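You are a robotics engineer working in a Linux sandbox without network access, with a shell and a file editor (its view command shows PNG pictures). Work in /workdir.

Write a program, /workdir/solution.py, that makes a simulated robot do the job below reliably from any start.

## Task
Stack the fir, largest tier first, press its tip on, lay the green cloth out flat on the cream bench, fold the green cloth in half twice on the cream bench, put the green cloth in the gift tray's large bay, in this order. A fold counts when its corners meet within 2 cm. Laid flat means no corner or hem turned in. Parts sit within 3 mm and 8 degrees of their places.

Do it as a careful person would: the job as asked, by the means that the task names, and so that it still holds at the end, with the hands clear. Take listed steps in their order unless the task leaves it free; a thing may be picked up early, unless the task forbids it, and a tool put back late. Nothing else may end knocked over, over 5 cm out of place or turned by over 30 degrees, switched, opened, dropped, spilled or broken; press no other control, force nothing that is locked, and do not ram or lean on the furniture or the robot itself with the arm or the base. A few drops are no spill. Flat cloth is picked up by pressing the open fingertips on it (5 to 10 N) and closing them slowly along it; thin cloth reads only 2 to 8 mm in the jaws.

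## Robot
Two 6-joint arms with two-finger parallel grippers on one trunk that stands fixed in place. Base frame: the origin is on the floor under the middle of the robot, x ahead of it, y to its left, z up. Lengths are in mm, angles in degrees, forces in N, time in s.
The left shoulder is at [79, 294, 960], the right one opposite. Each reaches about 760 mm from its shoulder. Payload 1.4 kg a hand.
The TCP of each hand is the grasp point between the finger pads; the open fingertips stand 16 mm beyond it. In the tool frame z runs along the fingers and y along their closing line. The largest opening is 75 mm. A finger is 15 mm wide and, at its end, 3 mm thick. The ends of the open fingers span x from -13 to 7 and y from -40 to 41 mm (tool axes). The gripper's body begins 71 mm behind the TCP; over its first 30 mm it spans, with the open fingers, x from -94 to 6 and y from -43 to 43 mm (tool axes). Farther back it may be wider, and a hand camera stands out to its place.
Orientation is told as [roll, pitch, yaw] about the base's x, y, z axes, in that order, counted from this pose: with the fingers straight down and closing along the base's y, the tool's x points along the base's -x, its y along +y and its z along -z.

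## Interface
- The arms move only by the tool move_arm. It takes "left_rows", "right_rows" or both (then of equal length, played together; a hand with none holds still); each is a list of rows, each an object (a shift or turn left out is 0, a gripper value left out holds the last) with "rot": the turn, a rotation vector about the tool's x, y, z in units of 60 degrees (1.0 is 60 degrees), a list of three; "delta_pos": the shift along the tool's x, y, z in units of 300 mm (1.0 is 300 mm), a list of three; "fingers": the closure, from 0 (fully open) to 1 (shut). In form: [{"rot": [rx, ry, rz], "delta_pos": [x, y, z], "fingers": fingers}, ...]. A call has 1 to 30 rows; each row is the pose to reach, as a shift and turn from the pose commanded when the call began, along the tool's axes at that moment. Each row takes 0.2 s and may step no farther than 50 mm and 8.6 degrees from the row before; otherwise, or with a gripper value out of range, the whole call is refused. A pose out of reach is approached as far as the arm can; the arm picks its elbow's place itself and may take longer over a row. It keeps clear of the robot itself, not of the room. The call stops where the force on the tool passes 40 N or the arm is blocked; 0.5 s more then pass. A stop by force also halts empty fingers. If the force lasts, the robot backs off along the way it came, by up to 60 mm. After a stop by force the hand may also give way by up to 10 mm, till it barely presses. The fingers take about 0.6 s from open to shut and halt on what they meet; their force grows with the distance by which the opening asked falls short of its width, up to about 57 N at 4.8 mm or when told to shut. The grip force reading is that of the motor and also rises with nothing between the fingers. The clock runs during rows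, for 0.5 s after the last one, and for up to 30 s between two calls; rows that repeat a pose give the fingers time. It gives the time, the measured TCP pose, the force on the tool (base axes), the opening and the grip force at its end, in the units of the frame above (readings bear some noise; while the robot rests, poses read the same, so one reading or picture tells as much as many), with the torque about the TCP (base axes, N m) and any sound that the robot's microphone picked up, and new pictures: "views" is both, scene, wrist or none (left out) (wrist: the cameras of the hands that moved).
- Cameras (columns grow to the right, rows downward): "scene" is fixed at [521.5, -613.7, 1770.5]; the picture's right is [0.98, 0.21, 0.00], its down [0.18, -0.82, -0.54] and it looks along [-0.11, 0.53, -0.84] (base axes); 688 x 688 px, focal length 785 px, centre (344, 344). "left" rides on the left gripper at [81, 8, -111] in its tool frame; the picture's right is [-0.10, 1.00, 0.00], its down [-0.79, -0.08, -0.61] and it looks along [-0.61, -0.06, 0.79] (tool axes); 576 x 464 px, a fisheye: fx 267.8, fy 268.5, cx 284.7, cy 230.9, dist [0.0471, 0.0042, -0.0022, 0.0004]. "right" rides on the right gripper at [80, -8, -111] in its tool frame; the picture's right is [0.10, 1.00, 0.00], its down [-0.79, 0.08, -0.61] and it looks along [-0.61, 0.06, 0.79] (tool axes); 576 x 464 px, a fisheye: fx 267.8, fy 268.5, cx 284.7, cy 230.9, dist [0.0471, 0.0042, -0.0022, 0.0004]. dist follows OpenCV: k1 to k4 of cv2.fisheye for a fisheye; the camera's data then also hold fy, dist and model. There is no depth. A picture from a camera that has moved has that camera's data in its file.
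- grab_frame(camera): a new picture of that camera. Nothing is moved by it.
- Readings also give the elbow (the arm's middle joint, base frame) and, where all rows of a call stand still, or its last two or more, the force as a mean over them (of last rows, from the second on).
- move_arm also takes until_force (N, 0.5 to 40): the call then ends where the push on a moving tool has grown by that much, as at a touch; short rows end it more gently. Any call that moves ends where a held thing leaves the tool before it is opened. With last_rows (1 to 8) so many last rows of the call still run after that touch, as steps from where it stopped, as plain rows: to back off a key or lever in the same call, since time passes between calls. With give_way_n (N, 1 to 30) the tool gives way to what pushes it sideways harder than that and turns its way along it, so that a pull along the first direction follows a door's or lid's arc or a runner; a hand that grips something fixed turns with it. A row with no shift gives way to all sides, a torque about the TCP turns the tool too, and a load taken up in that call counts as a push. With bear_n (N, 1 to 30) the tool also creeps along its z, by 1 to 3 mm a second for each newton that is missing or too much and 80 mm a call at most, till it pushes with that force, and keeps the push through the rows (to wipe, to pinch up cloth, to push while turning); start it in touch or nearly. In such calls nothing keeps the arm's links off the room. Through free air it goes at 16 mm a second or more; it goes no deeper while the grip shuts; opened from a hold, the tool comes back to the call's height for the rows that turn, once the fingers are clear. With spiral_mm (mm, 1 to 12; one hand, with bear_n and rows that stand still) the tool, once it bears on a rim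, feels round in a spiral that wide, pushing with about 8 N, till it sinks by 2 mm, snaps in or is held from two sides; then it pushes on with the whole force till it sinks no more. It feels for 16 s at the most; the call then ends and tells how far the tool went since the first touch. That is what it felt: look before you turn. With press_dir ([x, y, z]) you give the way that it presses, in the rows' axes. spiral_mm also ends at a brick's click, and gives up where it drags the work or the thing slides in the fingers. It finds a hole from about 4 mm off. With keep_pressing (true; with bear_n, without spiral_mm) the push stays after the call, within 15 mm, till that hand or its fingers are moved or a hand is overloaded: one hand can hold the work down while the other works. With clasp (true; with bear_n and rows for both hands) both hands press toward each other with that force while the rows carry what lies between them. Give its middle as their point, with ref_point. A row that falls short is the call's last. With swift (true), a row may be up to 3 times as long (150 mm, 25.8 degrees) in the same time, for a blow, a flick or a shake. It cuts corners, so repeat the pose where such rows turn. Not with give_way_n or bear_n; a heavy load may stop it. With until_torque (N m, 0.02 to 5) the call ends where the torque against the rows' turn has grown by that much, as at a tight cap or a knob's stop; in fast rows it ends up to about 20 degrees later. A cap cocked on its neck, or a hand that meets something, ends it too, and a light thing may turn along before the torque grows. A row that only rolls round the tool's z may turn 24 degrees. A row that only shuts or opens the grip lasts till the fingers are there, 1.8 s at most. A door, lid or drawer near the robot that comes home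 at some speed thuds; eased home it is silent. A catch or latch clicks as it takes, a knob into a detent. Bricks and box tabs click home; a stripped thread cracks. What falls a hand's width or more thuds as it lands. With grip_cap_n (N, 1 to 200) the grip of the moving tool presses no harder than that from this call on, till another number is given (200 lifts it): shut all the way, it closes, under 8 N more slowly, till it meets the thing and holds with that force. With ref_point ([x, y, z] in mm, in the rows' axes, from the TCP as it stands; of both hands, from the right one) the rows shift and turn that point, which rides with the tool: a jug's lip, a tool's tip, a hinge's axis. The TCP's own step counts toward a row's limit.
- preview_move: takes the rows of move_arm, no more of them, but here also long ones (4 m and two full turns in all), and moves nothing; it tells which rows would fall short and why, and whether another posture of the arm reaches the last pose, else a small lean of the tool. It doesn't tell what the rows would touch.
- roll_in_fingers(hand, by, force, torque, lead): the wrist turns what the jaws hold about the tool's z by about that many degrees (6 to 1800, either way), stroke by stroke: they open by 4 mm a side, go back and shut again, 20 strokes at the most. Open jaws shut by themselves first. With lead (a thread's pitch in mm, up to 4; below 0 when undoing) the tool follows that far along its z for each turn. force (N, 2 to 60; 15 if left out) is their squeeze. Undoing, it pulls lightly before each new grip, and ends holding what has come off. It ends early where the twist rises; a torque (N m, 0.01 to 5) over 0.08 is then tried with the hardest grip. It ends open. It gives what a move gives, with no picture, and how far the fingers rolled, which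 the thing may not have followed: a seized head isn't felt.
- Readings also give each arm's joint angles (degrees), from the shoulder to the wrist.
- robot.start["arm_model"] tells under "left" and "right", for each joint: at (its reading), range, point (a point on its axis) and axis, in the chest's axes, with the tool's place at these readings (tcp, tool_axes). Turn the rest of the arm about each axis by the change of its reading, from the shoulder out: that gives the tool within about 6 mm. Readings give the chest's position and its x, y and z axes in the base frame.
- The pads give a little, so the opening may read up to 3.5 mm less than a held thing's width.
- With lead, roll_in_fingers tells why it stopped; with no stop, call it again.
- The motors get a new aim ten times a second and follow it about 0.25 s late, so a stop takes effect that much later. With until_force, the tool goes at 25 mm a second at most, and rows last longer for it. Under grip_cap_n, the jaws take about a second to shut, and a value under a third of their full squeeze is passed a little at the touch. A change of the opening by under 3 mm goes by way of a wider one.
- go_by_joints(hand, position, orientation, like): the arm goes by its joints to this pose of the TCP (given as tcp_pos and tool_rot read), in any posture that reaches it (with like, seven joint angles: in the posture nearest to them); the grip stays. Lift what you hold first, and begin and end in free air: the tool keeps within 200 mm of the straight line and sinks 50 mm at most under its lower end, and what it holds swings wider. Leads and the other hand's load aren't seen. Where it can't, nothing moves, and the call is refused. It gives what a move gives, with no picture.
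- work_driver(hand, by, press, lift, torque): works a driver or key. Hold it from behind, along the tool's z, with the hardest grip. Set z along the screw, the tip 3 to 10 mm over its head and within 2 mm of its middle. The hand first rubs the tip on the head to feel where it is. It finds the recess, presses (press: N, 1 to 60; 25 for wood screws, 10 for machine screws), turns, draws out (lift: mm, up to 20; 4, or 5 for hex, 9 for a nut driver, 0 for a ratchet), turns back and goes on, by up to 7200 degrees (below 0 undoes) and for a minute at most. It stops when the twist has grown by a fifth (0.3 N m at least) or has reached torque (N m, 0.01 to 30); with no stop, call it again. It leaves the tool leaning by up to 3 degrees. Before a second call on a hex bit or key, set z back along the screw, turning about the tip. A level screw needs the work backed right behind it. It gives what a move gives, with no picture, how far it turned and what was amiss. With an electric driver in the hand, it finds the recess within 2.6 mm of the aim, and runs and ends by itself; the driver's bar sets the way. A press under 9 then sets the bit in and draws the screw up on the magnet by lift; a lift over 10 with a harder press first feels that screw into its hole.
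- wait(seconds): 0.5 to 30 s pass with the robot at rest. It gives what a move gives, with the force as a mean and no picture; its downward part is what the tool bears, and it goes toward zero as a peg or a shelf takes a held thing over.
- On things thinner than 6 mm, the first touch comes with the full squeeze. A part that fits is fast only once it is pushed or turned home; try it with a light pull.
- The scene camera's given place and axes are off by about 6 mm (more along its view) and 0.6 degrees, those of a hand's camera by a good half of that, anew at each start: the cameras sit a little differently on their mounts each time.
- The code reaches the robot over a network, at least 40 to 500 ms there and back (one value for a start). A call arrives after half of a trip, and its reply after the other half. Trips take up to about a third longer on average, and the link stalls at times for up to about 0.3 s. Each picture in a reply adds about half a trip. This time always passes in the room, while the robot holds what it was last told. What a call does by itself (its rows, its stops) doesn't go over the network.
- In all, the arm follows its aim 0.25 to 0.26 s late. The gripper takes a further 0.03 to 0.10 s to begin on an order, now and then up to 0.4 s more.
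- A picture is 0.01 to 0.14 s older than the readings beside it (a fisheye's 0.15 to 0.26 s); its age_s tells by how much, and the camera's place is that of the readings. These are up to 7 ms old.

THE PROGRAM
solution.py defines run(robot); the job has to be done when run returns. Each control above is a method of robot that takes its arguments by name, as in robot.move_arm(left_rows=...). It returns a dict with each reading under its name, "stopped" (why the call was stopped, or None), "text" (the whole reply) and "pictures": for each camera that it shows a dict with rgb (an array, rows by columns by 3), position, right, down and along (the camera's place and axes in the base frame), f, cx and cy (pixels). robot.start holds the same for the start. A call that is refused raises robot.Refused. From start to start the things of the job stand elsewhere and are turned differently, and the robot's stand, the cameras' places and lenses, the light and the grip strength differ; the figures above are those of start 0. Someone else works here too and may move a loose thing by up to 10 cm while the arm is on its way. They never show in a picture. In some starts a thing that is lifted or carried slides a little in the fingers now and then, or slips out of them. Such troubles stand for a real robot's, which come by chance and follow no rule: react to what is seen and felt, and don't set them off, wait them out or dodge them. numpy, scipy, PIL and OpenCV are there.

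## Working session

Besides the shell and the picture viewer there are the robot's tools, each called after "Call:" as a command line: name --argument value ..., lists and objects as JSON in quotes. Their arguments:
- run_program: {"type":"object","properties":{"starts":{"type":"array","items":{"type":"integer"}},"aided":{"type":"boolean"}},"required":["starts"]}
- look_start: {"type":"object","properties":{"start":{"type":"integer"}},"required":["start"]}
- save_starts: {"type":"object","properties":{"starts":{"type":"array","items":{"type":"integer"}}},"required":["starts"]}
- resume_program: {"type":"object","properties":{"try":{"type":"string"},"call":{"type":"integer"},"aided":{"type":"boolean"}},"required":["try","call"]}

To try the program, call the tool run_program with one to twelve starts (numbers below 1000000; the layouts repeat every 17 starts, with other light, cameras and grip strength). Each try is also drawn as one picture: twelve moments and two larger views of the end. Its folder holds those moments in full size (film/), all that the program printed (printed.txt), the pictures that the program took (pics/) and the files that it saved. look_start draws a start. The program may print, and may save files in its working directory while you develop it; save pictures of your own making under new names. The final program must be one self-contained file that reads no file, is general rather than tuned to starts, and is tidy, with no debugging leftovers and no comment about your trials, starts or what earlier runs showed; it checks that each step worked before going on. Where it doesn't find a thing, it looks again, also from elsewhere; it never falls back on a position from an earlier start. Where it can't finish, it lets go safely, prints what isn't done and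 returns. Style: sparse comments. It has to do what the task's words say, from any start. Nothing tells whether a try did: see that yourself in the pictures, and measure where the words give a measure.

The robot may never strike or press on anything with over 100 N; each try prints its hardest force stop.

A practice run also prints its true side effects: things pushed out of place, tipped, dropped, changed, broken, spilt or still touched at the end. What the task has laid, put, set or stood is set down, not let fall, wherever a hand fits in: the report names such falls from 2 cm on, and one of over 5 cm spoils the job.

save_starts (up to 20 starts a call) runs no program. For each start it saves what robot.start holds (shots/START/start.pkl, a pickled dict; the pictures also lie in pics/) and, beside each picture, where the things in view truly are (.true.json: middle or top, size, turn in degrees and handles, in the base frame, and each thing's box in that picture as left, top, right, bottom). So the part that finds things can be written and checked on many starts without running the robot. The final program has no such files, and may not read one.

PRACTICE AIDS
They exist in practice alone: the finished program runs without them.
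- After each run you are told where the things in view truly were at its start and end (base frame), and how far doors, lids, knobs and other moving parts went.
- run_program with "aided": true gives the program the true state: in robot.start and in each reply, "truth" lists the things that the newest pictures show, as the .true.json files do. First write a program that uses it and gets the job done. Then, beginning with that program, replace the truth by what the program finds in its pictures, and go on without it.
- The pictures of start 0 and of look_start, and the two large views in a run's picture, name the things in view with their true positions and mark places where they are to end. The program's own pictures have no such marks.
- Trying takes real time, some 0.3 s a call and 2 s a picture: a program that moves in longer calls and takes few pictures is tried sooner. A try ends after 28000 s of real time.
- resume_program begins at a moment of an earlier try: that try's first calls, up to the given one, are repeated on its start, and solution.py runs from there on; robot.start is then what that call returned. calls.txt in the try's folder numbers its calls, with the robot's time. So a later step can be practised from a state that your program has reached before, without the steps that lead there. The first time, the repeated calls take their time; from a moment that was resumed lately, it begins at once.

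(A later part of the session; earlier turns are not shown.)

```bash
cd /workdir; cat src/c_arm.py src/d_cell.py
```

```text
# -------------------------------------------------------------------- arms

SHOULDER = {'left': np.array([60.0, 300.0, 960.0]), 'right': np.array([60.0, -300.0, 960.0])}
UPPER_ARM, FOREARM, ELBOW_KINK, WRIST_LINK = 264.0, 252.2, 13.76, 74.0
JOINT_RANGE = np.array([[-140, 140], [-60, 112], [27, 165], [-85, 85], [8, 172], [-114, 114]], float)
TCP = np.array([0.0, 0.0, -16.0])
WRIST = np.array([-44.0, 0.0, -182.4])
STIFFNESS = np.array([400.0, 400.0, 400.0, 20.0, 15.0, 10.0]) * 1000  # N mm a radian
FRICTION = 0.4
PLATFORM = (np.array([-20.0, 0.0, 0.0]), np.array([360.0, 860.0]), 793.0, 853.0)


def solve_arm(side, p, R):
    """Joint angles for poses; out of reach shows as an elbow below its range."""
    x, y, z = np.moveaxis(R, -1, 0)
    w = p + R @ WRIST - SHOULDER[side]
    out = at(unit(w[..., :2]), 0.0)
    pitch = np.degrees(np.arctan2(dot(z, out), z[..., 2])) % 360
    link = heading(pitch)
    span = np.stack([w[..., 2], norm(w[..., :2]) - 20], -1) - WRIST_LINK * link
    c = (dot(span, span) - UPPER_ARM ** 2 - FOREARM ** 2) / (2 * UPPER_ARM * FOREARM)
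    bend = np.degrees(np.arccos(np.clip(c, -1, 1)))
    lift = bearing(span) - bearing([UPPER_ARM, 0] + FOREARM * heading(bend))
    axis = link[..., 1:] * UP - link[..., :1] * out
    return np.stack([bearing(w), lift, bend + ELBOW_KINK - 100 * np.maximum(c - 1, 0), pitch - lift - bend - ELBOW_KINK,
                     np.degrees(np.arccos(dot(z[..., :2], perp(out)))),
                     np.degrees(np.arctan2(dot(y, axis), -dot(x, axis)))], -1)


def pose_arm(side, q):
    """A point on each joint's axis, the axes, and the hand's pose."""
    plane = turn([0, 0, q[0]])
    shoulder = SHOULDER[side] + 20 * plane[:, 0]
    elbow = shoulder + plane @ turn([0, q[1], 0]) @ UP * UPPER_ARM
    wrist = elbow + plane @ turn([0, q[1] + q[2] - ELBOW_KINK, 0]) @ UP * FOREARM
    link = plane @ turn([0, q[1] + q[2] + q[3] - 180, 0])
    centre = wrist - WRIST_LINK * link[:, 2]
    R = link @ turn([90 - q[4], 0, 0]) @ turn([0, 0, -q[5]]) @ DOWN
    points = np.array([SHOULDER[side], shoulder, elbow, wrist, centre, centre])
    axes = np.array([UP, plane[:, 1], plane[:, 1], plane[:, 1], link[:, 0], R[:, 2]])
    return points, axes, (centre - R @ WRIST, R)


def slack(side, p, R):
    """How far the joints are from their ends. The elbow counts half, as it turns fast near full stretch."""
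    q = solve_arm(side, p, R)
    return (np.minimum(q - JOINT_RANGE[:, 0], JOINT_RANGE[:, 1] - q) * [1, 1, 0.5, 1, 1, 1]).min(-1)


def lowest_corner(R):
    """From a hand's point to the corner on which its leaning fingertips touch down."""
    return R[:, 0] * (-13 if R[2, 0] > 0 else 6)


def hand_balls(p, R, gap):
    """The gripper and its camera as spheres (x, y, z, radius)."""
    finger = np.array([[3, 2, -2, 2], [-3, 2, -2, 2], [3, 3, -15, 3], [-13, 3, -16, 3], [3, 5, -30, 5],
                       [-25, 4, -33, 4], [0, 9, -52, 9], [-40, 4, -46, 4], [-60, 4, -55, 4],
                       [-76, 4, -60, 4], [-90, 4, -64, 4], [-3, 14, -80, 14], [-30, 14, -80, 14]], float)
    finger[:, 1] += gap / 2
    body = [[x, y, -102, 20] for x in (-12, -44, -76) for y in (-25, 25)]
    body += [[-44, 0, -135, 38], [-44, 0, -182, 36], [25, 0, -140, 10], [55, 0, -135, 12], [93, 0, -142, 24]]
    balls = np.vstack([finger, finger * [1, -1, 1, 1], body])
    return np.column_stack([p + balls[:, :3] @ R.T, balls[:, 3]])


def link_balls(side, p, R):
    """The arm as spheres: first its mount and upper arm (eight), then forearm and wrist."""
    (mount, shoulder, elbow, wrist, centre, _), axes, _ = pose_arm(side, solve_arm(side, p, R))
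    kink = np.cross(unit(wrist - elbow), axes[2]) * 45
    points = [mount - 70 * UP, *np.linspace(shoulder, elbow, 7), *np.linspace(elbow + kink, wrist, 7),
              centre + 55 * axes[4]]
    return np.column_stack([points, np.full(len(points), 44.0)])


def arm_balls(side, p, R, gap):
    return np.vstack([hand_balls(p, R, gap), link_balls(side, p, R)])


def lowest(balls):
    return (balls[:, 2] - balls[:, 3]).min()


def ball_gap(a, b):
    return (cdist(a[:, :3], b[:, :3]) - a[:, None, 3] - b[:, 3]).min()


def block_gap(balls, block):
    frame, size, low, high = block
    d = np.column_stack([np.abs(local(frame, balls)) - size / 2,
                         np.abs(balls[:, 2] - (low + high) / 2) - (high - low) / 2])
    return (norm(np.maximum(d, 0)) + np.minimum(d.max(1), 0) - balls[:, 3]).min()


def tray_gap(balls, tray):
    spots = local(tray, balls)
    outside = np.abs(spots) - TRAY_SIZE / 2
    hollows = [(size / 2 - np.abs(spots - centre)).min(1) for centre, size in ((BAY_CENTRE, BAY_SIZE), SMALL_BAY)]
    level = np.max([norm(np.maximum(outside, 0)) + np.minimum(outside.max(1), 0), *hollows], 0)
    d = np.column_stack([level, balls[:, 2] - TRAY_RIM_Z])
    return (norm(np.maximum(d, 0)) + np.minimum(d.max(1), 0) - balls[:, 3]).min()


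def pillar_gap(balls, centre, radius, top):
    d = np.column_stack([norm(balls[:, :2] - centre) - radius, balls[:, 2] - top])
    return (norm(np.maximum(d, 0)) + np.minimum(d.max(1), 0) - balls[:, 3]).min()


def screened(eye, points, balls):
    """Which points the spheres hide from the eye."""
    d, rays = balls[:, :3] - eye, unit(points - eye)
    depth = rays @ d.T
    return ((depth > 0) & ((d * d).sum(1) - depth ** 2 < (balls[:, 3] + 12) ** 2)).any(-1)


class Hand:
    """One arm: its readings, its last aim, and what the pictures told of its true pose."""

    # Spread of six joint zeros, two tilts and three shifts of the mount.
    FIXED = np.square([1.5, 1.5, 1.5, 2.5, 2.5, 4.5, 1.0, 1.3, 10, 10, 6])
    POSTURAL = np.square([0.3, 0.4, 0.4, 0.7, 0.7, 0.5, 0, 0, 1.5, 1.5, 1.5])
    PLAY = np.square([0.04, 0.04, 0.04, 0.15, 0.15, 0.15, 0, 0, 0.2, 0.2, 0.2])
    POSTURE_SCALE = np.array([25, 25, 30, 35, 25, 60])

    def __init__(self, side, reply):
        self.side = side
        self.read(reply)
        self.aim = self.reading
        self.gap = self.width
        self.fixes, self.fix_weights, self.bias = [], None, np.zeros(6)
        self.tip_pixels = [], []
        self.adrift = True
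        self.load = 0.0

    def read(self, reply):
        R = Rotation.from_euler('xyz', reply[self.side + '_tool_rot'], degrees=True).as_matrix() @ DOWN
        self.reading = np.array(reply[self.side + '_tcp_pos']) - R @ TCP, R
        self.width = reply[self.side + '_grip_width']
        self.torque = np.array(reply[self.side + '_ft_torque'])
        self.force = np.array(reply.get(self.side + '_mean force', reply[self.side + '_wrist_force']))

    def posture(self, p, R):
        """The joint angles, and how each source of error moves the hand."""
        q = solve_arm(self.side, p, R)
        points, axes, _ = pose_arm(self.side, q)
        points, axes = np.vstack([points, points[0], points[0]]), np.vstack([axes, np.eye(3)[:2]])
        return q, np.vstack([np.hstack([np.radians(np.cross(axes, p - points)), axes]), np.eye(6)[:3]]).T

    def kernel(self, a, b):
        near = np.exp(-0.5 * norm((a[0] - b[0]) / self.POSTURE_SCALE) ** 2)
        return (a[1] * (self.FIXED + near * self.POSTURAL)) @ b[1].T

    def error(self, p, R):
        """Mean and covariance of the twist from a read pose to the true one (a Gaussian process)."""
        here = self.posture(p, R)
        cov = self.kernel(here, here) + (here[1] * self.PLAY) @ here[1].T
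        if not self.fixes:
            return np.zeros(6), cov
        cross = np.hstack([self.kernel(here, fix) for fix in self.fixes])
        gain = cross @ self.fix_weights
        return gain @ np.concatenate([fix[2] for fix in self.fixes]), cov - gain @ cross.T

    def learn(self, twist, cov, afresh):
        q, J = self.posture(*self.reading)
        if afresh:
            self.fixes = [fix for fix in self.fixes if norm((fix[0] - q) / self.POSTURE_SCALE) > 1.5]
        self.fixes = self.fixes[-59:] + [(q, J, twist, cov + (J * self.PLAY) @ J.T)]
        K = np.block([[self.kernel(a, b) + (a[3] if a is b else 0) for b in self.fixes] for a in self.fixes])
        self.fix_weights = np.linalg.inv(K)
        self.bias = self.error(*self.reading)[0]

    def truly(self, p, R):
        twist = self.error(p, R)[0]
        return p + twist[:3], turn(twist[3:]) @ R

    def as_read(self, p, R):
        read = p, R
        for _ in range(3):
            twist = self.error(*read)[0]
            read = p - twist[:3], turn(-twist[3:]) @ R
        return read

    def roughly(self, p, R):
        """As read, by the latest error alone."""
        return p - self.bias[:3], turn(-self.bias[3:]) @ R

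    def pushing(self, p, R, force, sliding=0.0):
        """The pose to aim at so that the soft joints press down with a force at this one, sliding in a direction."""
        J = self.posture(*self.as_read(p, R))[1][:, :6]
        twist = J @ np.degrees(np.degrees(force * (FRICTION * sliding - UP) @ J[:3]) / STIFFNESS)
        return p + twist[:3], turn(twist[3:]) @ R

    def reaches(self, p, R):
        return slack(self.side, *self.as_read(p, R)) > 0

    @property
    def pose(self):
        return self.truly(*self.reading)

    @property
    def balls(self):
        return arm_balls(self.side, *self.pose, self.width)

    def eye(self, picture):
        """The hand's picture, its camera placed as the fingertips in it show."""
        view, (p, R) = View(picture), self.reading
        weight, pull = 1e-3 * np.eye(3), np.zeros(3)
        for tip, pixels in zip(np.array([[5.2, -39.8, 0], [5.2, 39.8, 0]]) @ R.T + p, self.tip_pixels):
            pixel = find_fingertip(view, view.project(tip)) if self.width > 74 else None
            if pixel is not None:
                pixels.append(pixel)
            if pixels:
                ray = view.rays(np.median(pixels, 0))
                across = np.eye(3) - np.outer(ray, ray)
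                weight, pull = weight + across, pull + across @ (tip - view.t)
        view.t = view.t + np.linalg.solve(weight, pull)
        half = self.width / 2
        shape = np.array([[10, half + 7, 3], [14, half + 24, -62], [14, 52, -90], [5, 45, -130], [0, 35, -190]])
        mask = np.zeros(view.blind.shape, np.uint8)
        cv2.fillPoly(mask, [np.int32(view.project(np.vstack([shape, shape[::-1] * [1, -1, 1]]) @ R.T + p))], 1)
        view.gripper = mask > 0
        return view


def find_fingertip(view, pixel):
    """The apex of the dark finger near a pixel, if it stands against a plain bright ground."""
    u, v = np.int32(pixel) - 16
    patch = cv2.resize(view.rgb[v:v + 32, u:u + 32].max(2), None, fx=4, fy=4)
    ground = np.percentile(patch[:16], 5)
    _, labels = cv2.connectedComponents(np.uint8(patch < (ground + patch.min()) / 2))
    if ground < 70 or not labels[-1].any():
        return None
    rows, columns = np.nonzero(labels == np.bincount(labels[-1][labels[-1] > 0]).argmax())
    if np.ptp(columns[rows <= rows.min() + 16]) > 44:
        return None
    return np.array([columns[rows <= rows.min() + 4].mean(), rows.min()]) / 4 - 0.375 + [u, v]


# ------------------------------------------------------- moving and looking

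class Cell:
    """The robot and what it knows of the bench."""

    def __init__(self, robot):
        self.robot = robot
        self.left, self.right = Hand('left', robot.start), Hand('right', robot.start)
        self.hands = self.left, self.right
        self.camera = View(robot.start['pictures']['scene'])
        self.bench = self.tray = self.post = None
        self.parts = {}
        self.heard = ''

    def other(self, hand):
        return self.right if hand is self.left else self.left

    def drive(self, tracks, **options):
        """Play rows of (position, rotation, gap), given as read. Tells whether they ran to the end."""
        views = options.pop('views', None)
        # A picture is older than its readings, so the arms rest before it.
        count = max(len(track) for track in tracks.values()) + 2 * bool(views)
        for first in range(0, count, 30):
            rows = {}
            for hand, track in tracks.items():
                p0, R0 = hand.aim
                track = (track + track[-1:] * count)[first:min(first + 30, count)]
                rows[hand.side + '_rows'] = [
                    {'delta_pos': (R0.T @ (p + R @ TCP - p0 - R0 @ TCP) / 300).tolist(),
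                     'rot': (turn_of(R0.T @ R) / 60).tolist(),
                     'fingers': float(np.clip(1 - gap / 75, 0, 1))} for p, R, gap in track]
                hand.aim, hand.gap = track[-1][:2], track[-1][2]
            if views and first + 30 >= count:
                options['views'] = views
            self.reply = self.robot.move_arm(**rows, **options)
            self.heard += self.reply.get('heard', '')
            cut = bool(self.reply['stopped']) or 'out of reach' in self.reply['text']
            for hand in self.hands:
                hand.read(self.reply)
                if hand in tracks and cut:
                    hand.aim, hand.adrift = hand.reading, True
            for hand in tracks: trace(self, hand, count, options)  #dev
            if cut:
                return False
        return True

    def follow(self, ways, step=30.0, swing=7.0, rest=0, **options):
        """Move hands together through true poses (position, rotation[, gap]) on straight lines."""
        knots = {}
        for hand, way in ways.items():
            knots[hand] = [(*hand.aim, hand.gap)]
            for p, R, *gap in way:
                knots[hand].append((*hand.as_read(p, R), gap[0] if gap else knots[hand][-1][2]))
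        tracks = {hand: [] for hand in ways}
        for legs in zip(*(zip(k, k[1:]) for k in knots.values())):
            rows = max(max(norm(b[0] - a[0]) / step, norm(turn_of(a[1].T @ b[1])) / swing) for a, b in legs)
            for track, (a, b) in zip(tracks.values(), legs):
                for t in np.linspace(0, 1, max(1, int(np.ceil(rows - 0.1))) + 1)[1:]:
                    track.append((a[0] + t * (b[0] - a[0]), a[1] @ turn(t * turn_of(a[1].T @ b[1])),
                                  a[2] + t * (b[2] - a[2])))
        return self.drive({hand: track + track[-1:] * rest for hand, track in tracks.items()}, **options)

    def glide(self, hand, *pose, **options):
        return self.follow({hand: [pose]}, **options)

    def grip(self, hand, gap, **options):
        return self.drive({hand: [(*hand.aim, gap)] * 2}, **options)

    def clearance(self, hand, p, R, gap, without=None, alone=False):
        """The room that an arm has at a pose, the bench's top aside."""
        links, balls = link_balls(hand.side, p, R), hand_balls(p, R, gap)
        if hand.load:
            balls = np.vstack([balls, [[*at(p[:2] + hand.load * heading(a), p[2]), 2] for a in range(0, 360, 45)]])
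        # The robot guards its own body by the pose that it reads.
        read = np.column_stack([p - hand.bias[:3] + (balls[:, :3] - p) @ turn(hand.bias[3:]), balls[:, 3]])
        gaps = [block_gap(balls, PLATFORM) - 5, block_gap(read, PLATFORM) - 12, ball_gap(balls, links[:8])]
        balls = np.vstack([balls, links[4:]])
        if not alone:
            gaps.append(ball_gap(balls, arm_balls(self.other(hand).side, *self.other(hand).reading, 75)))
        if self.bench is not None:
            gaps.append(BENCH_SIZE[0] / 2 - (local(self.bench, balls)[:, 0] + balls[:, 3]).max())
            gaps.append(tray_gap(balls, self.tray))
        pillars = [(centre, part.radius, BENCH_Z + part.height) for part, centre in self.parts.items()]
        if self.post is not None:
            pillars += [(self.post, *size) for size in FIR_ENVELOPE]
        return min(gaps + [pillar_gap(balls, *pillar) for pillar in pillars if pillar[0] is not without])

    def route(self, hand, p, R, gap):
        """Read poses on a way by the joints, arching as high and wide as it must."""
        start, goal = solve_arm(hand.side, *hand.aim), solve_arm(hand.side, *hand.as_read(p, R))
        t, rng = np.linspace(0, 1, 61)[:, None], np.random.default_rng(0)
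        ramp = np.clip(np.minimum(t, 1 - t) * 4, 0, 1)
        rise = np.array([0, -1, 0, 1, 0, 0])
        detours = [(arch * rise, arch * rise) for arch in (0, 6, 12, 20, 30, 42)]
        detours += list(rng.uniform(5, 35, (70, 2, 1)) * rise + rng.normal(0, [12, 5, 18, 8, 15, 20], (70, 2, 6)))
        best = None
        for rank, (first, last) in enumerate(detours):
            s = np.clip((t - 0.17) / 0.66, 0, 1) if rank else t
            qs = start + s * (goal - start) + ramp * (first + s * (last - first))
            qs[1:-1] = np.clip(qs[1:-1], *(JOINT_RANGE + [-2, 2]).T)
            poses = [pose_arm(hand.side, q)[2] for q in qs]
            room = np.array([min(self.clearance(hand, *pose, max(gap, hand.width)),
                                 lowest(hand_balls(*pose, 75)) - BENCH_Z - 15) for pose in poses[::2]])
            ends = np.minimum(np.where(t[::2, 0] < 0.5, room[0], room[-1]) - 3, 25)
            lack = min((room - ends - ramp[::2, 0] * (25 - ends)).min(), 0)
            if best is None or lack > best[0] + 1:
                best = lack, poses
            if best[0] >= -1 - 0.05 * rank:
                break
        if best[0] < -2: say('   route lack', round(best[0], 1))  #dev
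        return best[1]

    def travel(self, hand, p, R, gap=None, step=42.0, again=True, **options):
        """Go through free air to a true pose."""
        gap = hand.gap if gap is None else gap
        if hand.adrift:
            self.restate_aim(hand)
        poses = [hand.aim] + self.route(hand, p, R, gap)[1:]
        joints = np.abs(np.diff([solve_arm(hand.side, *pose) for pose in poses], axis=0)).max(1)
        cost = np.cumsum([0] + [max(norm(b[0] - a[0]) / step, norm(turn_of(a[1].T @ b[1])) / 8, q / 10, 1e-6)
                                for a, b, q in zip(poses, poses[1:], joints)])
        track = []
        for mark in np.interp(np.linspace(0, cost[-1], int(cost[-1]) + 2)[1:], cost, np.arange(len(cost))):
            i = min(int(mark), len(poses) - 2)
            (pa, Ra), (pb, Rb), t = poses[i], poses[i + 1], mark - i
            track.append((pa + t * (pb - pa), Ra @ turn(t * turn_of(Ra.T @ Rb)), gap))
        return (self.drive({hand: track + track[-1:]}, **options)
                or again and not hand.load and self.travel(hand, p, R, gap, step / 2, False, **options))

    def restate_aim(self, hand):
        """Rows count from the last commanded pose, which is known only roughly after a move was cut short."""
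        q = np.clip(solve_arm(hand.side, *hand.aim), *JOINT_RANGE.T)
        p, R = pose_arm(hand.side, q)[2]
        try:
            self.reply = self.robot.go_by_joints(
                hand=hand.side, position=(p + R @ TCP).tolist(),
                orientation=Rotation.from_matrix(R @ DOWN).as_euler('xyz', degrees=True).tolist())
        except self.robot.Refused:
            say('   RESTATE refused')  #dev
            return
        hand.read(self.reply)
        hand.adrift = bool(self.reply['stopped'])
        hand.aim = hand.reading if hand.adrift else (p, R)
        say('   RESTATE'); trace(self, hand, 0, {})  #dev

    def hide_robot(self, view, hands):
        """Mark what the platform and these arms cover in a view."""
        view = view.posed(view.t, view.R)
        shape = view.blind.shape
        rays = view.rays(grid([1.5, 1.5], shape, 4)[..., ::-1])
        hidden = screened(view.t, view.t + rays, np.vstack([hand.balls for hand in hands]))
        frame, size, low, high = PLATFORM
        ends = [(at(frame[:2] + k * (size / 2 + 6), z) - view.t) / (rays + 1e-9) for k, z in ((-1, low), (1, high))]
        hidden |= np.maximum(np.minimum(*ends).max(-1), 0) < np.maximum(*ends).min(-1)
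        view.blind = view.blind | (cv2.resize(np.uint8(hidden), shape[::-1], interpolation=cv2.INTER_NEAREST) > 0)
        return view

    def picture(self, camera):
        """The picture that came with the last move, else a new one."""
        picture = self.reply['pictures'].pop(camera, None)
        return picture or self.robot.grab_frame(camera=camera)['pictures'][camera]

    def glance(self, hand):
        """The hand's view, placed by the edges of bench and tray; view.hand is the hand's true pose."""
        view, (p, R) = hand.eye(self.picture(hand.side)), hand.reading
        twist, cov = hand.error(p, R)
        view.blind = self.hide_robot(view.moved(twist, p), [self.other(hand)]).blind
        points, inward = room_edges(view, self.bench, self.tray)(self.bench, self.tray)
        blind = view.blind | view.gripper | (cv2.dilate(np.uint8(view.green > 0.15), np.ones((7, 7))) > 0)

        def draw(x):
            trial = view.moved(twist + x, p)
            return trial.project(points), trial.normals(points, inward)

        for doubt in (0, 1):
            cov = cov + doubt * np.diag(np.square([10, 10, 10, 1.5, 1.5, 1.5]))
            x, info, matched = fit_edges(view.grey, blind, draw, cov, 25, noise=1.5)
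            shown = (~pick(blind, draw(x)[0])).sum()
            found = matched.sum() >= max(15 + 25 * doubt, (0.55 + 0.2 * doubt) * shown)
            if found:
                break
        say('   glance' + '?' * doubt, hand.side, matched.sum(), '/', shown, 'twist', twist, 'x', x, 'sd', np.sqrt(np.diag(cov))[:3], np.sqrt(np.diag(np.linalg.inv(np.linalg.inv(cov) + info)))[:3])  #dev
        if not found:
            x = np.zeros(6)
        else:
            own = np.linalg.inv(info + 1e-4 * np.eye(6))
            hand.learn(twist + x + own @ np.linalg.solve(cov, x), own, afresh=doubt)
        view = view.moved(twist + x, p)
        view.hand = p + (twist + x)[:3], turn((twist + x)[3:]) @ R
        return view

    def stand_aside(self, hand, points):
        """Take an arm out of the scene camera's view of some points."""
        def hidden(balls):
            return screened(self.camera.t, points, balls).mean()

        outward, here = np.sign(SHOULDER[hand.side][1]), hand.pose[0]
        options = []
        for swing in (-25, 0, 25, 50, 75):
            for radius, z, lean in ((215, 985.0, 8), (300, 985.0, 8), (330, 1150.0, 40)):
                p = at(SHOULDER[hand.side][:2] + radius * heading(outward * swing), z)
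                R = attitude(outward * swing, lean)
                options.append((hidden(arm_balls(hand.side, p, R, 75)) + 1e-6 * norm(p - here) - 1e-5 * min(swing, 0), p, R))
        least, p, R = min(options, key=lambda option: option[0])
        if hidden(hand.balls) > least:
            self.travel(hand, p, R)

    def make_way(self, hand):
        """Draw an arm back over its own side."""
        outward = np.sign(SHOULDER[hand.side][1])
        p = hand.pose[0]
        if outward * p[1] < 270 or p[2] < 950:
            self.travel(hand, at(SHOULDER[hand.side][:2] + 215 * heading(outward * 25), 985.0), attitude(outward * 25, 8))

    def overlook(self, points):
        """The scene camera's view, with the arms clear of some points."""
        for hand in self.hands:
            self.stand_aside(hand, points)
        self.reply = {'pictures': {}}
        view = View(self.picture('scene')).posed(self.camera.t, self.camera.R)
        return self.hide_robot(view, self.hands)

    def peer(self, spot):
        """The nearer hand's view straight down at a spot."""
        hand = self.left if spot[1] > 0 else self.right
        self.warm_up(hand)
        self.make_way(self.other(hand))
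        radial = bearing(spot[:2] - SHOULDER[hand.side][:2])
        for short, twist in itertools.product((0, 60, -60, 130, 200, 300, 400), (0, 50, -50, 95, -95)):
            R = attitude(radial + twist, bearing([360, short * heading(twist)[0]]) - 16)
            p = at(spot[:2] - short * heading(radial), BENCH_Z + 360) - R @ [100, 0, -127]
            if slack(hand.side, *hand.roughly(p, R)) > 5 and self.clearance(hand, p, R, 75) > 20:
                self.travel(hand, p, R, 75, views='wrist')
                break
        view = self.glance(hand)
        view.blind = view.blind | view.gripper
        return view

    def bench_points(self):
        return at(place(self.bench, grid(-BENCH_SIZE / 2 + 20, BENCH_SIZE / 2, 45).reshape(-1, 2)), BENCH_Z)

    def on_bench(self, points, margin=0.0):
        return (np.abs(local(self.bench, points)) < BENCH_SIZE / 2 - margin).all(-1)

    def learn_room(self):
        """Find bench and tray, then let both hands find themselves over them."""
        for far in (800, 500, 650):
            room = find_room(self.overlook(at(grid([200, -500], [far, 500], 50).reshape(-1, 2), BENCH_Z)))
            if room:
                break
        else:
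            raise Failed('the bench and the tray were not found')
        self.camera, self.bench, self.tray = room
        say('room', self.bench, self.tray)  #dev

    def note_tray(self, view):
        """Follow the tray, and the fir in it, if the scene camera shows that it has been moved."""
        tray = find_tray(view, self.bench)
        say('   tray', None if tray is None else tray - self.tray)  #dev
        if tray is not None and norm((tray - self.tray) * [1, 1, 3]) > 4:
            self.post = None if self.post is None else place(tray, local(self.tray, self.post))
            self.tray = tray

    def warm_up(self, hand):
        """First fixes of a hand's true pose, from high above."""
        outward = np.sign(SHOULDER[hand.side][1])
        for x, y, z, yaw in ((410, 200, 980, 0), (380, 140, 900, -35), (410, 260, 940, 25), (370, 120, 980, -20)):
            if len(hand.fixes) >= 2:
                return
            self.make_way(self.other(hand))
            self.travel(hand, np.array([x, outward * y, z + 30.0 * (outward < 0)]), attitude(outward * yaw, 14), 75, views='wrist')
            self.glance(hand)
        if not hand.fixes:
            raise Failed(f'the {hand.side} camera does not see the bench')

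    def press(self, poses, force):
        """Lower hands onto what lies at their poses and bear on it. Returns the poses that do so."""
        self.follow({hand: [(p + 7 * UP, R)] for hand, (p, R) in poses.items()}, step=14, rest=2)
        free = {hand: 0.6 * hand.force[2] for hand in poses}
        aims = {hand: (p + (p - hand.pose[0]) * [0.6, 0.6, 0], R) for hand, (p, R) in poses.items()}
        for _ in range(6):
            self.follow({hand: [hand.pushing(*aims[hand], force)] for hand in poses}, step=5, rest=2)
            if self.reply['stopped']:
                return {hand: (at(p, hand.pose[0][2] + 1), R) for hand, (p, R) in aims.items()}
            lack = {hand: 0.4 * (aims[hand][0][2] - hand.pose[0][2]) + 0.35 * (force + free[hand] - hand.force[2])
                    for hand in poses}
            if all(abs(depth) < 0.5 + 0.06 * force for depth in lack.values()):
                break
            aims = {hand: (p - lack[hand] * UP, R) for hand, (p, R) in aims.items()}
        return aims
```

```bash
cd /workdir; cat src/g_strokes.py src/z_main.py; cat dev/an23.py; cat dev/x18.py
```

```text
# ------------------------------------------------------ hands on the cloth

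HOVER = 40.0
PINCH_GAP = 50.0
FINGER_WEB = np.array([-90.0, 0.0, -60.0])
TILTS = at(grid([-84, -84], [85, 85], 4).reshape(-1, 2), 0.0)


def touch_pose(xy, R, rise=0.0):
    """The pose whose fingertips are on the cloth at a point of the bench, or so far above it."""
    corner = lowest_corner(R) * (abs(R[2, 0]) > 0.05)
    return at(xy, BENCH_Z + 1 + rise) - corner * [0.6, 0.6, 1], R


def tilted_way(hand, poses):
    """The poses, each tilted as far as the arm needs to reach it."""
    turns = Rotation.from_rotvec(TILTS, degrees=True).as_matrix()
    spare = np.array([slack(hand.side, p, turns @ R) for p, R in (hand.as_read(*pose) for pose in poses)])
    wanted = np.minimum(np.arange(len(poses)) + 1, 4.5)
    tilts = np.zeros((len(poses), 3))
    for _ in range(3):
        tilts[1:-1] = gaussian_filter1d(tilts, 0.8, axis=0, mode='nearest')[1:-1]
        tilts = TILTS[(np.minimum(spare, wanted[:, None]) - 0.05 * cdist(tilts, TILTS)).argmax(1)]
    return [(p, turn(tilt) @ R) for (p, R), tilt in zip(poses, tilts)]


def stages(*frames):
    """Planar frames some 30 mm apart, through the given ones."""
    legs = [np.linspace(a, b, int(norm((b - a) * [1, 1, 3]) / 30) + 2)[1:] for a, b in zip(frames, frames[1:])]
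    return np.vstack([frames[0], *legs])


def arc(start, end):
    """Planar frames that turn evenly about the one pole which takes the start to the end."""
    t, swing = np.linspace(0, 1, len(stages(start, end))), end[2] - start[2]
    chords = norm(end[:2] - start[:2]) * t * np.sinc(t * swing / 360) / np.sinc(swing / 360)
    return at(start[:2] + chords[:, None] * heading(bearing(end - start) + (t - 1) * swing / 2), start[2] + t * swing)


def carried(spots, frames):
    """The tracks of some spots that ride with the frames."""
    return np.stack([place(frame, local(frames[0], spots)) for frame in frames], -2)


def strain(mass, tracks):
    """How far cloth that moves on some tracks would be ahead of the fingers or beside them, and so apt to bunch."""
    line = np.linspace(tracks[0], tracks[-1], 7)[:, None, :-1]
    steps = np.diff(mass, axis=1)
    front, aside = dot(mass[:, :-1] - line, unit(steps)), dot(mass[:, :-1] - line, perp(unit(steps)))
    return np.sqrt(np.average((np.maximum(front, -0.1 * front) + 0.6 * np.abs(aside)).min(0) ** 2, weights=norm(steps) + 1e-9))


def bite(yaw, slope, slant, spin=-90):
    """Jaws above and below a hem. They point along the yaw, downward by a slope and along the hem by a slant."""
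    return attitude(yaw, 90 - slope) @ turn([0, 0, spin]) @ turn([0, -slant, 0])


def jaw_pose(tip, R, gap):
    """The pose and gap at which the lower fingertip is at a point."""
    return tip + gap / 2 * np.sign(R[2, 1]) * R[:, 1], R, gap


def finger_choices(cell, hand, track, swings, apart):
    """Ways for a shut hand's tip along a track, leaning to the side that apart names, as (merit, poses)."""
    tilts = TILTS[(norm(TILTS) < 56) & (TILTS % 8 == 0).all(1)]
    turns, found = Rotation.from_rotvec(tilts, degrees=True).as_matrix(), []
    for yaw in range(-150, 181, 30):
        upright = [attitude(yaw + swing, 0) for swing in np.broadcast_to(swings, len(track))]
        spare = np.array([np.minimum(*(slack(hand.side, *hand.roughly(at(xy, BENCH_Z + z), turns @ R)) for z in (0, 40)))
                          for xy, R in zip(track, upright)])
        spare[np.array([(turns @ R @ FINGER_WEB)[:, 2] < 16 for R in upright])] = -90
        for splay in (0, 16, 32) if apart.any() else (0,):
            lean = wish = splay * np.cross(UP, at(apart, 0.0))
            for _ in range(2):
                best = (np.minimum(spare, 9) - 0.1 * cdist(lean, tilts)).argmax(1)
                lean = gaussian_filter1d(tilts[best], 0.8, axis=0, mode='nearest')
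            if spare[np.arange(len(track)), best].min() < 5:
                continue
            poses = [touch_pose(xy, turn(tilt) @ R) for xy, tilt, R in zip(track, lean, upright)]
            room = min(cell.clearance(hand, *pose, 0, alone=True) for pose in poses)
            if room > 10:
                found.append((0.3 * min(room, 25) - 0.1 * norm(lean).max() - 0.1 * norm(lean - wish).max() - 0.005 * abs(yaw), poses))
    return found


def swept(hand, way):
    """The arm's spheres along a way and over its ends, where they are and where the robot's guard takes them to be."""
    poses = way[::2] + way[-1:] + [(p + HOVER * UP, R) for p, R in (way[0], way[-1])]
    return [arm_balls(hand.side, *version, 0) for pose in poses for version in (pose, hand.roughly(*pose))]


def finger_ways(cell, tracks, swings=0.0):
    """Give one or two tracks on the bench to the shut hands. Returns their poses, or None."""
    options = []
    for hands in (cell.hands, cell.hands[::-1]):
        if (any(norm(track - SHOULDER[hand.side][:2]).max() > 650 for hand, track in zip(hands, tracks))
                or ((tracks[0] - tracks[-1])[:, 1] * np.sign(SHOULDER[hands[0].side][1])).min() < -10):
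            continue
        choices = [[(merit, way, swept(hand, way)) for merit, way in finger_choices(cell, hand, track, swings, unit(track - other))]
                   for hand, track, other in zip(hands, tracks, tracks[::-1])]
        for option in itertools.product(*choices):
            merits, ways, balls = zip(*option)
            room = min(map(ball_gap, *balls)) if len(ways) > 1 else 50
            if room > 25:
                options.append((sum(merits) + 0.2 * min(room, 50), dict(zip(hands, ways))))
    for _, ways in sorted(options, key=lambda option: -option[0]):
        if all(slack(hand.side, *hand.as_read(*pose)) > 2 for hand, way in ways.items() for pose in way):
            return ways
    return None


def pinch_choices(cell, hand, frames):
    """Rotations with which a hand can pinch along each of some frames, as (merit, first pose, the arm's spheres)."""
    found = []
    for yaw, lean in itertools.product((94, 274), range(-25, 41, 5)):
        poses = [touch_pose(frame, attitude(frame[2] + yaw, lean), rise) for rise in (0, HOVER) for frame in frames]
        spare = min(slack(hand.side, *pose) for pose in poses)
        if spare >= 4 and all(hand.reaches(*pose) for pose in poses):
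            room = min(cell.clearance(hand, *pose, PINCH_GAP, alone=True) for pose in poses)
            if room > 10:
                found.append((0.5 * min(spare, 15) + 0.2 * min(room, 25) - 0.1 * abs(lean), poses[0],
                              [arm_balls(hand.side, *pose, PINCH_GAP) for pose in poses]))
    return found


def hoisting_ways(pinches, start, goal, hang):
    """Ways that hoist the cloth till it hangs free, lay it down trailing behind the hands, and draw them out.

    The frames lie midway between the pinches and point along the trailing cloth.
    """
    first, last, back = at(start, 0.0), at(goal, 0.0), at(heading(goal[2]), 0.0)
    top = last + (hang + 75) * back + (hang + 35) * UP
    # The hems are brushed backward at a shallow angle before they bear any weight, or they would tuck under.
    knots = [first, at(first + 0.3 * (top - first), top[2]), top]
    knots += [last + s * back + z * UP for s, z in ((hang + 55, hang), (hang - 15, hang - 28), (0, 8), (-30, 24), (-30, 50))]
    legs = [[first]] + [np.linspace(a, b, int(norm(b - a) / 30) + 2)[1:] for a, b in zip(knots, knots[1:])]
    ends = np.cumsum([len(leg) for leg in legs])[[0, 2, 5, 7]]
    ways = {}
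    for hand, (p, R) in pinches.items():
        poses = []
        for k, middle in enumerate(np.vstack(legs), 1):
            about = turn(np.interp(k, [3, ends[1]], [0, wrap(goal[2] - start[2])]) * UP)
            tilt = turn(np.interp(k, [ends[1] - 5, *ends[1:3]], [0, 20, 30]) * np.cross(back, UP))
            poses.append((middle + about @ (p - first), tilt @ about @ R))
        ways[hand] = tilted_way(hand, poses)
    return [{hand: way[a:b] for hand, way in ways.items()} for a, b in zip(ends, ends[1:])]


def passable(cell, ways):
    """Whether both hands have room and reach on ways that they go together."""
    return (all(hand.reaches(*pose) and cell.clearance(hand, *pose, 20, alone=True) > 8
                for hand, way in ways.items() for pose in way)
            and all(ball_gap(*(arm_balls(hand.side, *pose, 20) for hand, pose in zip(ways, poses))) > 12
                    for poses in zip(*ways.values())))


def plan_hoist(cell, spots, start, goals, hang):
    """The hands' poses for pinching the left and the right spot, and their ways to one of some goals, or None."""
    for goal in goals:
        choices = [pinch_choices(cell, hand, at(carried(spot, [start, goal]), [start[2], goal[2]]))
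                   for hand, spot in zip(cell.hands, spots)]
        options = []
        for option in itertools.product(*choices):
            merits, poses, balls = zip(*option)
            room = min(map(ball_gap, *balls))
            if room > 14:
                options.append((sum(merits) + 0.3 * min(room, 30), dict(zip(cell.hands, poses))))
        for _, pinches in sorted(options, key=lambda option: -option[0])[:8]:
            legs = hoisting_ways(pinches, start, goal, hang)
            if all(passable(cell, ways) for ways in legs):
                say('plan', start, goal, [Rotation.from_matrix(R @ DOWN).as_euler('xyz', degrees=True) for _, R in pinches.values()])  #dev
                return pinches, legs
    return None


def withdraw(cell):
    """Set down whatever the hands hold and take them clear of the bench."""
    for hand in cell.hands:
        try:
            p, R = hand.pose
            if hand.gap < 1 and hand.width > HELD_WIDTH:
                cell.glide(hand, at(p, BENCH_Z + 6), R, step=10, until_force=15)
                cell.grip(hand, min(hand.width + 20, 75))
            hand.load = 0.0
            cell.make_way(hand)
        except cell.robot.Refused as refusal:
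            print(f'The {hand.side} hand could not withdraw: {refusal}')


def run(robot):
    cell = Cell(robot)
    cloth = Cloth(cell)
    steps = [('find the bench', cell.learn_room), ('stack the fir and press its tip on', Fir(cell).build),
             ('lay the cloth flat', cloth.flatten), ('fold it once', cloth.fold_hanging),
             ('fold it again', cloth.fold_over), ('put it in the large bay', cloth.pack)]
    try:
        while steps:
            step(' pgfcbr'[len(steps)])  #dev
            steps[0][1]()
            steps.pop(0)
    except (Failed, robot.Refused) as reason:
        print(f'Stopped, since {reason}. Not done: {", ".join(name for name, _ in steps)}.')
    withdraw(cell)
from lib import *
import re
rows=[]
for run in sys.argv[1:]:
  for d in sorted(glob.glob(f'/workdir/runs/{int(run):03d}_*')):
    L=open(d+'/say.txt').read().split('\n'); log=None; kind=''; n=0
    for i,l in enumerate(L):
        if l.startswith(('drape','shift','push','swing')): kind=l[:5]; n=0
        if l.startswith('   lags'):
            lags=eval(l[8:],{'array':np.array}); n+=1
            for lag,t in zip(lags,L[i-len(lags):i]):
                V=[np.array(x.split(),float) for x in re.findall(r'\[([^\]]*)\]',t)[:3]]
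                rows.append((kind,norm(lag[:2]),V[2][2]))
                if norm(lag[:2])>11 or V[2][2]>19:
                    log=log or pickle.load(open(d+'/log.pkl','rb')); c=int(t.split()[1]); side={'l':'left','r':'right'}[t.split()[2]]
                    h=Hand(side,log[c][2]); R=h.reading[1]
                    print(run,d.split('start')[1],kind,n,side[0],V[0],'lag',lag,'F',V[2],'z',np.round(R[:2,2]*100),'x',round(bearing(R[:,0])))
for k in set(r[0] for r in rows): A=np.array([r[1:] for r in rows if r[0]==k]); print(k,len(A),np.percentile(A,[50,90,99],axis=0).T)
_carry = Cloth.carry
def carry(self, up, down, away):
    wrist(self.cell, self.cell.left, 'shut')
    return _carry(self, up, down, away)
Cloth.carry = carry
```

```bash
cd /workdir; d=$(ls -d runs/059_*start140); grep -n "drape\|shift" $d/say.txt | cut -c1-200; awk '/^drape/{n++} n>=2' $d/say.txt | cut -c1-230 | head -70; cd dev; python3 an23.py 55 58 59 54 | cut -c1-170 | head -70
```

```text
222:shift [472.7 191.1 21.3] [326.6 145. 0. ] [array([-82.9, 140.6]), array([13.7, -114.8])] strain 23 23
260:drape [414.2 99.3 -1.4] 125 [-0. -1.7] True
303:shift [431.9 119.8 -90.9] [344.5 114.8 0. ] [array([157.4, -17.9]), array([-162.4, -28.1])] strain 49 49
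333:drape [462.7 104.1 -3.5] 125 [-0. -0.] False
334:drape [462.7 104.1 -3.5] 150 [-0. -0.] False
335:drape [462.7 104.1 -3.5] 100 [-0. -0.] True
drape [462.7 104.1 -3.5] 125 [-0. -0.] False
drape [462.7 104.1 -3.5] 150 [-0. -0.] False
drape [462.7 104.1 -3.5] 100 [-0. -0.] True
  . 186 r t 426.6 n 17 [453.2 -51.7 786.4] e [0.1 -0.4 0.2] F [-2.4 -0.4 0.3] w 0.0 
   glance right 28 / 31 twist [18.3 -6.9 -0.2 0. -2.1 -1.8] x [0.3 0. -0.9 0. -0. 0. ] sd [4. 3.4 3.9] [2.8 2.2 3.2]
   shows 46 1.0
  . 187 l t 430.9 n 15 [472.2 263.3 783.8] e [-0.5 0.2 1.1] F [-2.2 0.3 0.5] w 0.0 
   glance left 46 / 48 twist [18. -5.7 4.2 -0.2 -3.2 3.6] x [0.7 -0. -1.4 -0.3 -0.2 0.3] sd [5.2 4.2 3.8] [2.3 3.3 0.6]
   shows 57 1.0
  . 188 r t 433.5 n 5 [453.7 -51.5 754.8] e [0.7 -0.2 1.6] F [-0.4 0.1 0.7] w 0.0 
  . 188 l t 433.5 n 5 [471.9 263.3 750. ] e [-0.8 0.2 0.3] F [-1.8 0.3 1. ] w 0.0 
  . 189 r t 435.8 n 7 [455.4 -55.5 742.1] e [0.9 7.1 11.4] F [2. -1.2 9.6] w 0.0 
  . 189 l t 435.8 n 7 [472.5 263.1 742.3] e [1.2 -0.8 4.1] F [-1.4 0.1 8.4] w 0.0 
  . 190 r t 437.4 n 3 [455. -54.2 741.8] e [0.5 8.4 13.1] F [-0.8 -2.5 11.2] w 0.0 
  . 190 l t 437.4 n 3 [472.4 263.2 742.1] e [1.1 -0.7 4.9] F [-1.5 0.2 10.5] w 0.0 
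  . 191 r t 440.2 n 9 [372.2 -53.5 742.2] e [2.7 12.4 12. ] F [3. 0.4 9.5] w 0.0 
  . 191 l t 440.2 n 9 [398.5 258.6 742.9] e [29.6 -2.7 2.5] F [4.1 0.4 12.8] w 0.0 
   lags [array([1.5, -0.5, 2.6]), array([-12.1, 1.9, -0.2])]
  . 192 r t 443.1 n 9 [293.9 -59.4 742.7] e [-3.3 8.3 15.1] F [2. -0.1 8.7] w 0.0 
  . 192 l t 443.1 n 9 [311.3 256.8 743.1] e [29.9 -2.4 0.5] F [3.3 0.7 14.8] w 0.0 
   lags [array([0.4, 2.5, 1.5]), array([-11.1, 0.9, -0.5])]
  . 193 r t 445.9 n 8 [214.1 -60.2 746.2] e [0. 0. 0.] F [3.1 0.2 7.1] w 0.0 stopped in row 8 (left hand): the force on the tool passed its limit at 42 N (the readings are from after the stop); the commanded pose is now the measur
  . 193 l t 445.9 n 8 [262.1 251.9 744. ] e [0. 0. 0.] F [10.4 1.2 37. ] w 0.0 stopped in row 8 (left hand): the force on the tool passed its limit at 42 N (the readings are from after the stop); the commanded pose is now the meas
  . 194 r t 447.7 n 6 [214.5 -61.7 744.9] e [0. 0. 0.] F [0.1 -0.3 1.5] w 0.0 stopped in row 5 (left hand): the force on the tool passed its limit at 52 N (the readings are from after the stop); the commanded pose is now the measu
  . 194 l t 447.7 n 6 [261.8 252.1 744. ] e [0. 0. 0.] F [0.5 -0.5 19.7] w 0.0 stopped in row 5 (left hand): the force on the tool passed its limit at 52 N (the readings are from after the stop); the commanded pose is now the meas
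  . 195 r t 449.6 n 6 [214.1 -63. 745.5] e [0. 0. 0.] F [-1.1 -0.1 -0.2] w 0.0 stopped in row 5 (left hand): the force on the tool passed its limit at 50 N (the readings are from after the stop); the commanded pose is now the meas
  . 195 l t 449.6 n 6 [258.8 252.4 743.7] e [0. 0. 0.] F [1.8 -0.3 21.5] w 0.0 stopped in row 5 (left hand): the force on the tool passed its limit at 50 N (the readings are from after the stop); the commanded pose is now the meas
  . 196 r t 451.2 n 3 [215.4 -63.4 785.3] e [1.1 -0.5 -4.7] F [-0.4 -1.2 -1.8] w 0.0 {'stops so far': '3, the hardest at 52 N'}
  . 196 l t 451.2 n 3 [250.3 253.7 787.3] e [-8.4 1.3 -2.1] F [0.3 -0.3 -2.1] w 0.0 {'stops so far': '3, the hardest at 52 N'}
   RESTATE
  . 197 l t 452.4 n 0 [258.4 253. 790.2] e [-0.4 0.6 0.2] F [0.9 -0.9 0.2] w 0.0 {'stops so far': '3, the hardest at 52 N'}
  . 198 l t 456.1 n 13 [276.2 299.8 983.9] e [1.2 -0.2 -1.2] F [-0.4 -1. -0.2] w 0.0 {'stops so far': '3, the hardest at 52 N'}
   RESTATE
  . 199 r t 457.3 n 0 [213.9 -63. 788.9] e [-0.2 -0. -1.1] F [0.8 0.5 -0.5] w 0.0 {'stops so far': '3, the hardest at 52 N'}
  . 200 r t 461.9 n 18 [136.1 -591.3 983.2] e [-1.4 -1.5 -1.8] F [0.7 0. -1.4] w 0.0 {'stops so far': '3, the hardest at 52 N'}
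  . 202 l t 467.4 n 18 [350.7 156.9 949.5] e [0.1 -0.4 -0. ] F [-1.1 1.2 -0.7] w 74.9 {'stops so far': '3, the hardest at 52 N'}
   glance left 112 / 116 twist [8.5 -15.4 -1. -3.1 -4.3 3.8] x [1.6 -1.3 -0.1 -0.7 -0.3 0.1] sd [4.1 4. 3.7] [1.3 1.3 0.9]
NOTE peer
  . 203 l t 472.9 n 19 [254.7 392. 985.8] e [-0.1 1.2 0.8] F [1.4 0. 1.7] w 74.9 {'stops so far': '3, the hardest at 52 N'}
  . 204 r t 479.8 n 29 [280.9 -83.3 948. ] e [-0.6 -0.6 -0.5] F [-1.2 -1. 0. ] w 74.9 {'stops so far': '3, the hardest at 52 N'}
   glance right 81 / 90 twist [12.5 1.1 -1.4 1.7 -1.6 -2.1] x [0.2 0.1 0.6 0.3 -0.2 0.1] sd [3.3 3.9 3.2] [1.2 1.2 1. ]
NOTE peer
  . 205 r t 483.6 n 9 [409. -270.3 949.1] e [-0.6 0.3 -0.4] F [-0.9 -0.8 -0.1] w 74.9 {'stops so far': '3, the hardest at 52 N'}
   glance right 148 / 167 twist [12.7 -6.2 -0.2 0.4 -3. -2. ] x [-0.1 0.5 0.6 0.1 -0.1 0. ] sd [2.7 2.4 2.4] [0.6 0.7 0.5]
NOTE peer
  . 206 r t 489.2 n 16 [254.3 -390.7 984.1] e [-0.6 0.1 -0.9] F [0.8 -0.4 1.2] w 74.9 {'stops so far': '3, the hardest at 52 N'}
cpu 37.346246412999996
55 108 drape 3 l [219.1 280.1 742.5] lag [-4.9 -4.1 -1.5] F [ 5.8 -0.5 21.7] z [-17.   3.] x 90
55 115 drape 4 l [284.8 281.1 741.1] lag [11.5  2.4 -0.1] F [-4.3  0.1 14.7] z [-11.  -6.] x -92
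55 116 drape 3 l [248.  179.4 742.6] lag [-8.7  1.7  0.1] F [ 4.5  1.8 19.2] z [  1. -28.] x 89
55 119 drape 3 r [233.7 -11.7 743.6] lag [-5.   0.7 -2.6] F [ 5.3  0.2 20.9] z [6. 1.] x -84
58 128 drape 4 r [331.8  12.4 740.4] lag [-13.4  -2.7   3.7] F [-3.2 -0.4  9.3] z [-2. 26.] x 120
58 128 drape 4 r [325.5 -29.4 740.3] lag [-10.8  -3.1   3.8] F [-3.5 -0.5  9.3] z [-2. 26.] x 120
58 130 shift 2 l [300.7 288.3 738.6] lag [-13.4   1.2   2.4] F [ 4.7  0.9 19.2] z [14.  1.] x -121
58 130 shift 3 l [388.3 287.9 736.8] lag [-13.6   3.    4.2] F [ 3.5 -1.1 14.4] z [15. -1.] x -92
58 130 shift 4 l [355.7 282.3 737. ] lag [-11.8   3.4   4. ] F [ 4.3  0.5 15.2] z [15. -1.] x -92
58 93 drape 3 l [203.  253.4 743. ] lag [11.   1.5 -2. ] F [ 1.4 -0.3  6.8] z [-31.  -0.] x -91
59 135 drape 3 l [233.3 275.3 739.7] lag [-19.3   4.8   1.3] F [ 6.9  0.5 23.3] z [-19.  -1.] x -89
59 140 drape 1 l [398.5 258.6 742.9] lag [-12.1   1.9  -0.2] F [ 4.1  0.4 12.8] z [ -4. -26.] x 86
59 140 drape 2 l [311.3 256.8 743.1] lag [-11.1   0.9  -0.5] F [ 3.3  0.7 14.8] z [ -6. -26.] x 86
59 142 drape 3 l [220.4 281.4 742. ] lag [-6.3 -0.7  0.6] F [ 7.6 -0.6 29.4] z [-24. -27.] x 92
59 142 drape 4 l [285.9 280.8 743.7] lag [11.2 -0.2 -1.1] F [-4.2 -0.3 13.3] z [ -6. -28.] x 91
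59 96 drape 2 l [309.  182.6 740.8] lag [-14.5   3.6   1.6] F [ 5.2  0.5 19.4] z [ 13. -30.] x 85
59 96 drape 3 l [249.3 181.7 741.7] lag [-11.4   2.5   0.2] F [ 5.7 -0.4 21.8] z [  7. -21.] x 86
59 96 drape 4 r [336.5   9.4 740.6] lag [-12.    0.3   3.5] F [-3.3 -0.1 10.4] z [ 2. 33.] x 122
54 106 drape 3 l [234.3 274.2 740. ] lag [-20.1   3.2   1. ] F [ 6.6 -0.1 22.2] z [-20.  -2.] x -94
54 106 drape 4 l [276.8 272.7 740.2] lag [19.4  5.2  0.8] F [-4.8  1.8 24.1] z [-13.  -3.] x -95
54 112 drape 3 l [226.7 269.3 741.4] lag [-12.3   4.   -0.4] F [ 5.3  0.2 20.6] z [-21.   1.] x -89
54 113 shift 2 l [287.3 292.1 739. ] lag [-11.1   2.    2. ] F [ 4.1  0.7 18. ] z [14. -0.] x -123
54 113 shift 2 l [473.8 271.8 734.7] lag [-17.5   6.5   6.3] F [ 3.7 -2.1 16.4] z [17. -3.] x -93
54 113 shift 3 l [388.5 281.8 734.8] lag [-23.4   3.8   6.2] F [ 5.  -0.7 19.2] z [21. -2.] x -93
54 113 shift 4 r [437.5 -35.4 738.6] lag [-11.4   1.9   2.4] F [-3.7 -1.9  6.1] z [2. 5.] x 149
54 113 shift 4 l [320.3 281.2 776.4] lag [ 14.7  -1.2 -35.4] F [ 1.5  0.  -0.3] z [5. 3.] x -94
54 113 drape 3 l [277.4 280.9 738.7] lag [-6.7 -4.2  2.3] F [ 4.4 -0.5 20.1] z [ 9. -1.] x 116
54 113 drape 4 l [247. 284. 740.] lag [-6.6 -4.2  1. ] F [ 5.1 -0.5 20.4] z [ 6. -0.] x 116
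54 113 drape 5 l [335.3 274.  741.4] lag [-9.8  6.3 -0.4] F [-1.2  0.2  0.9] z [15. -4.] x 115
54 113 drape 7 l [470.5 278.5 737.5] lag [25.4  2.3  3.5] F [-6.9  0.1  6.2] z [ 3. -3.] x 116
54 113 drape 8 l [535.5 274.9 776.1] lag [-11.1   5.9 -35.1] F [-1.3 -0.3  0.1] z [13. -4.] x 115
drape 1394 [[ 3.5  6.7 11.2]
 [ 9.7 13.  17.1]]
push  141 [[1.2 2.3 3.2]
 [5.  6.9 8.1]]
swing 384 [[ 1.9  3.5  5.6]
 [ 5.6  7.4 10.5]]
shift 648 [[ 2.6  5.4 11.4]
 [ 7.2 10.1 15.8]]
```

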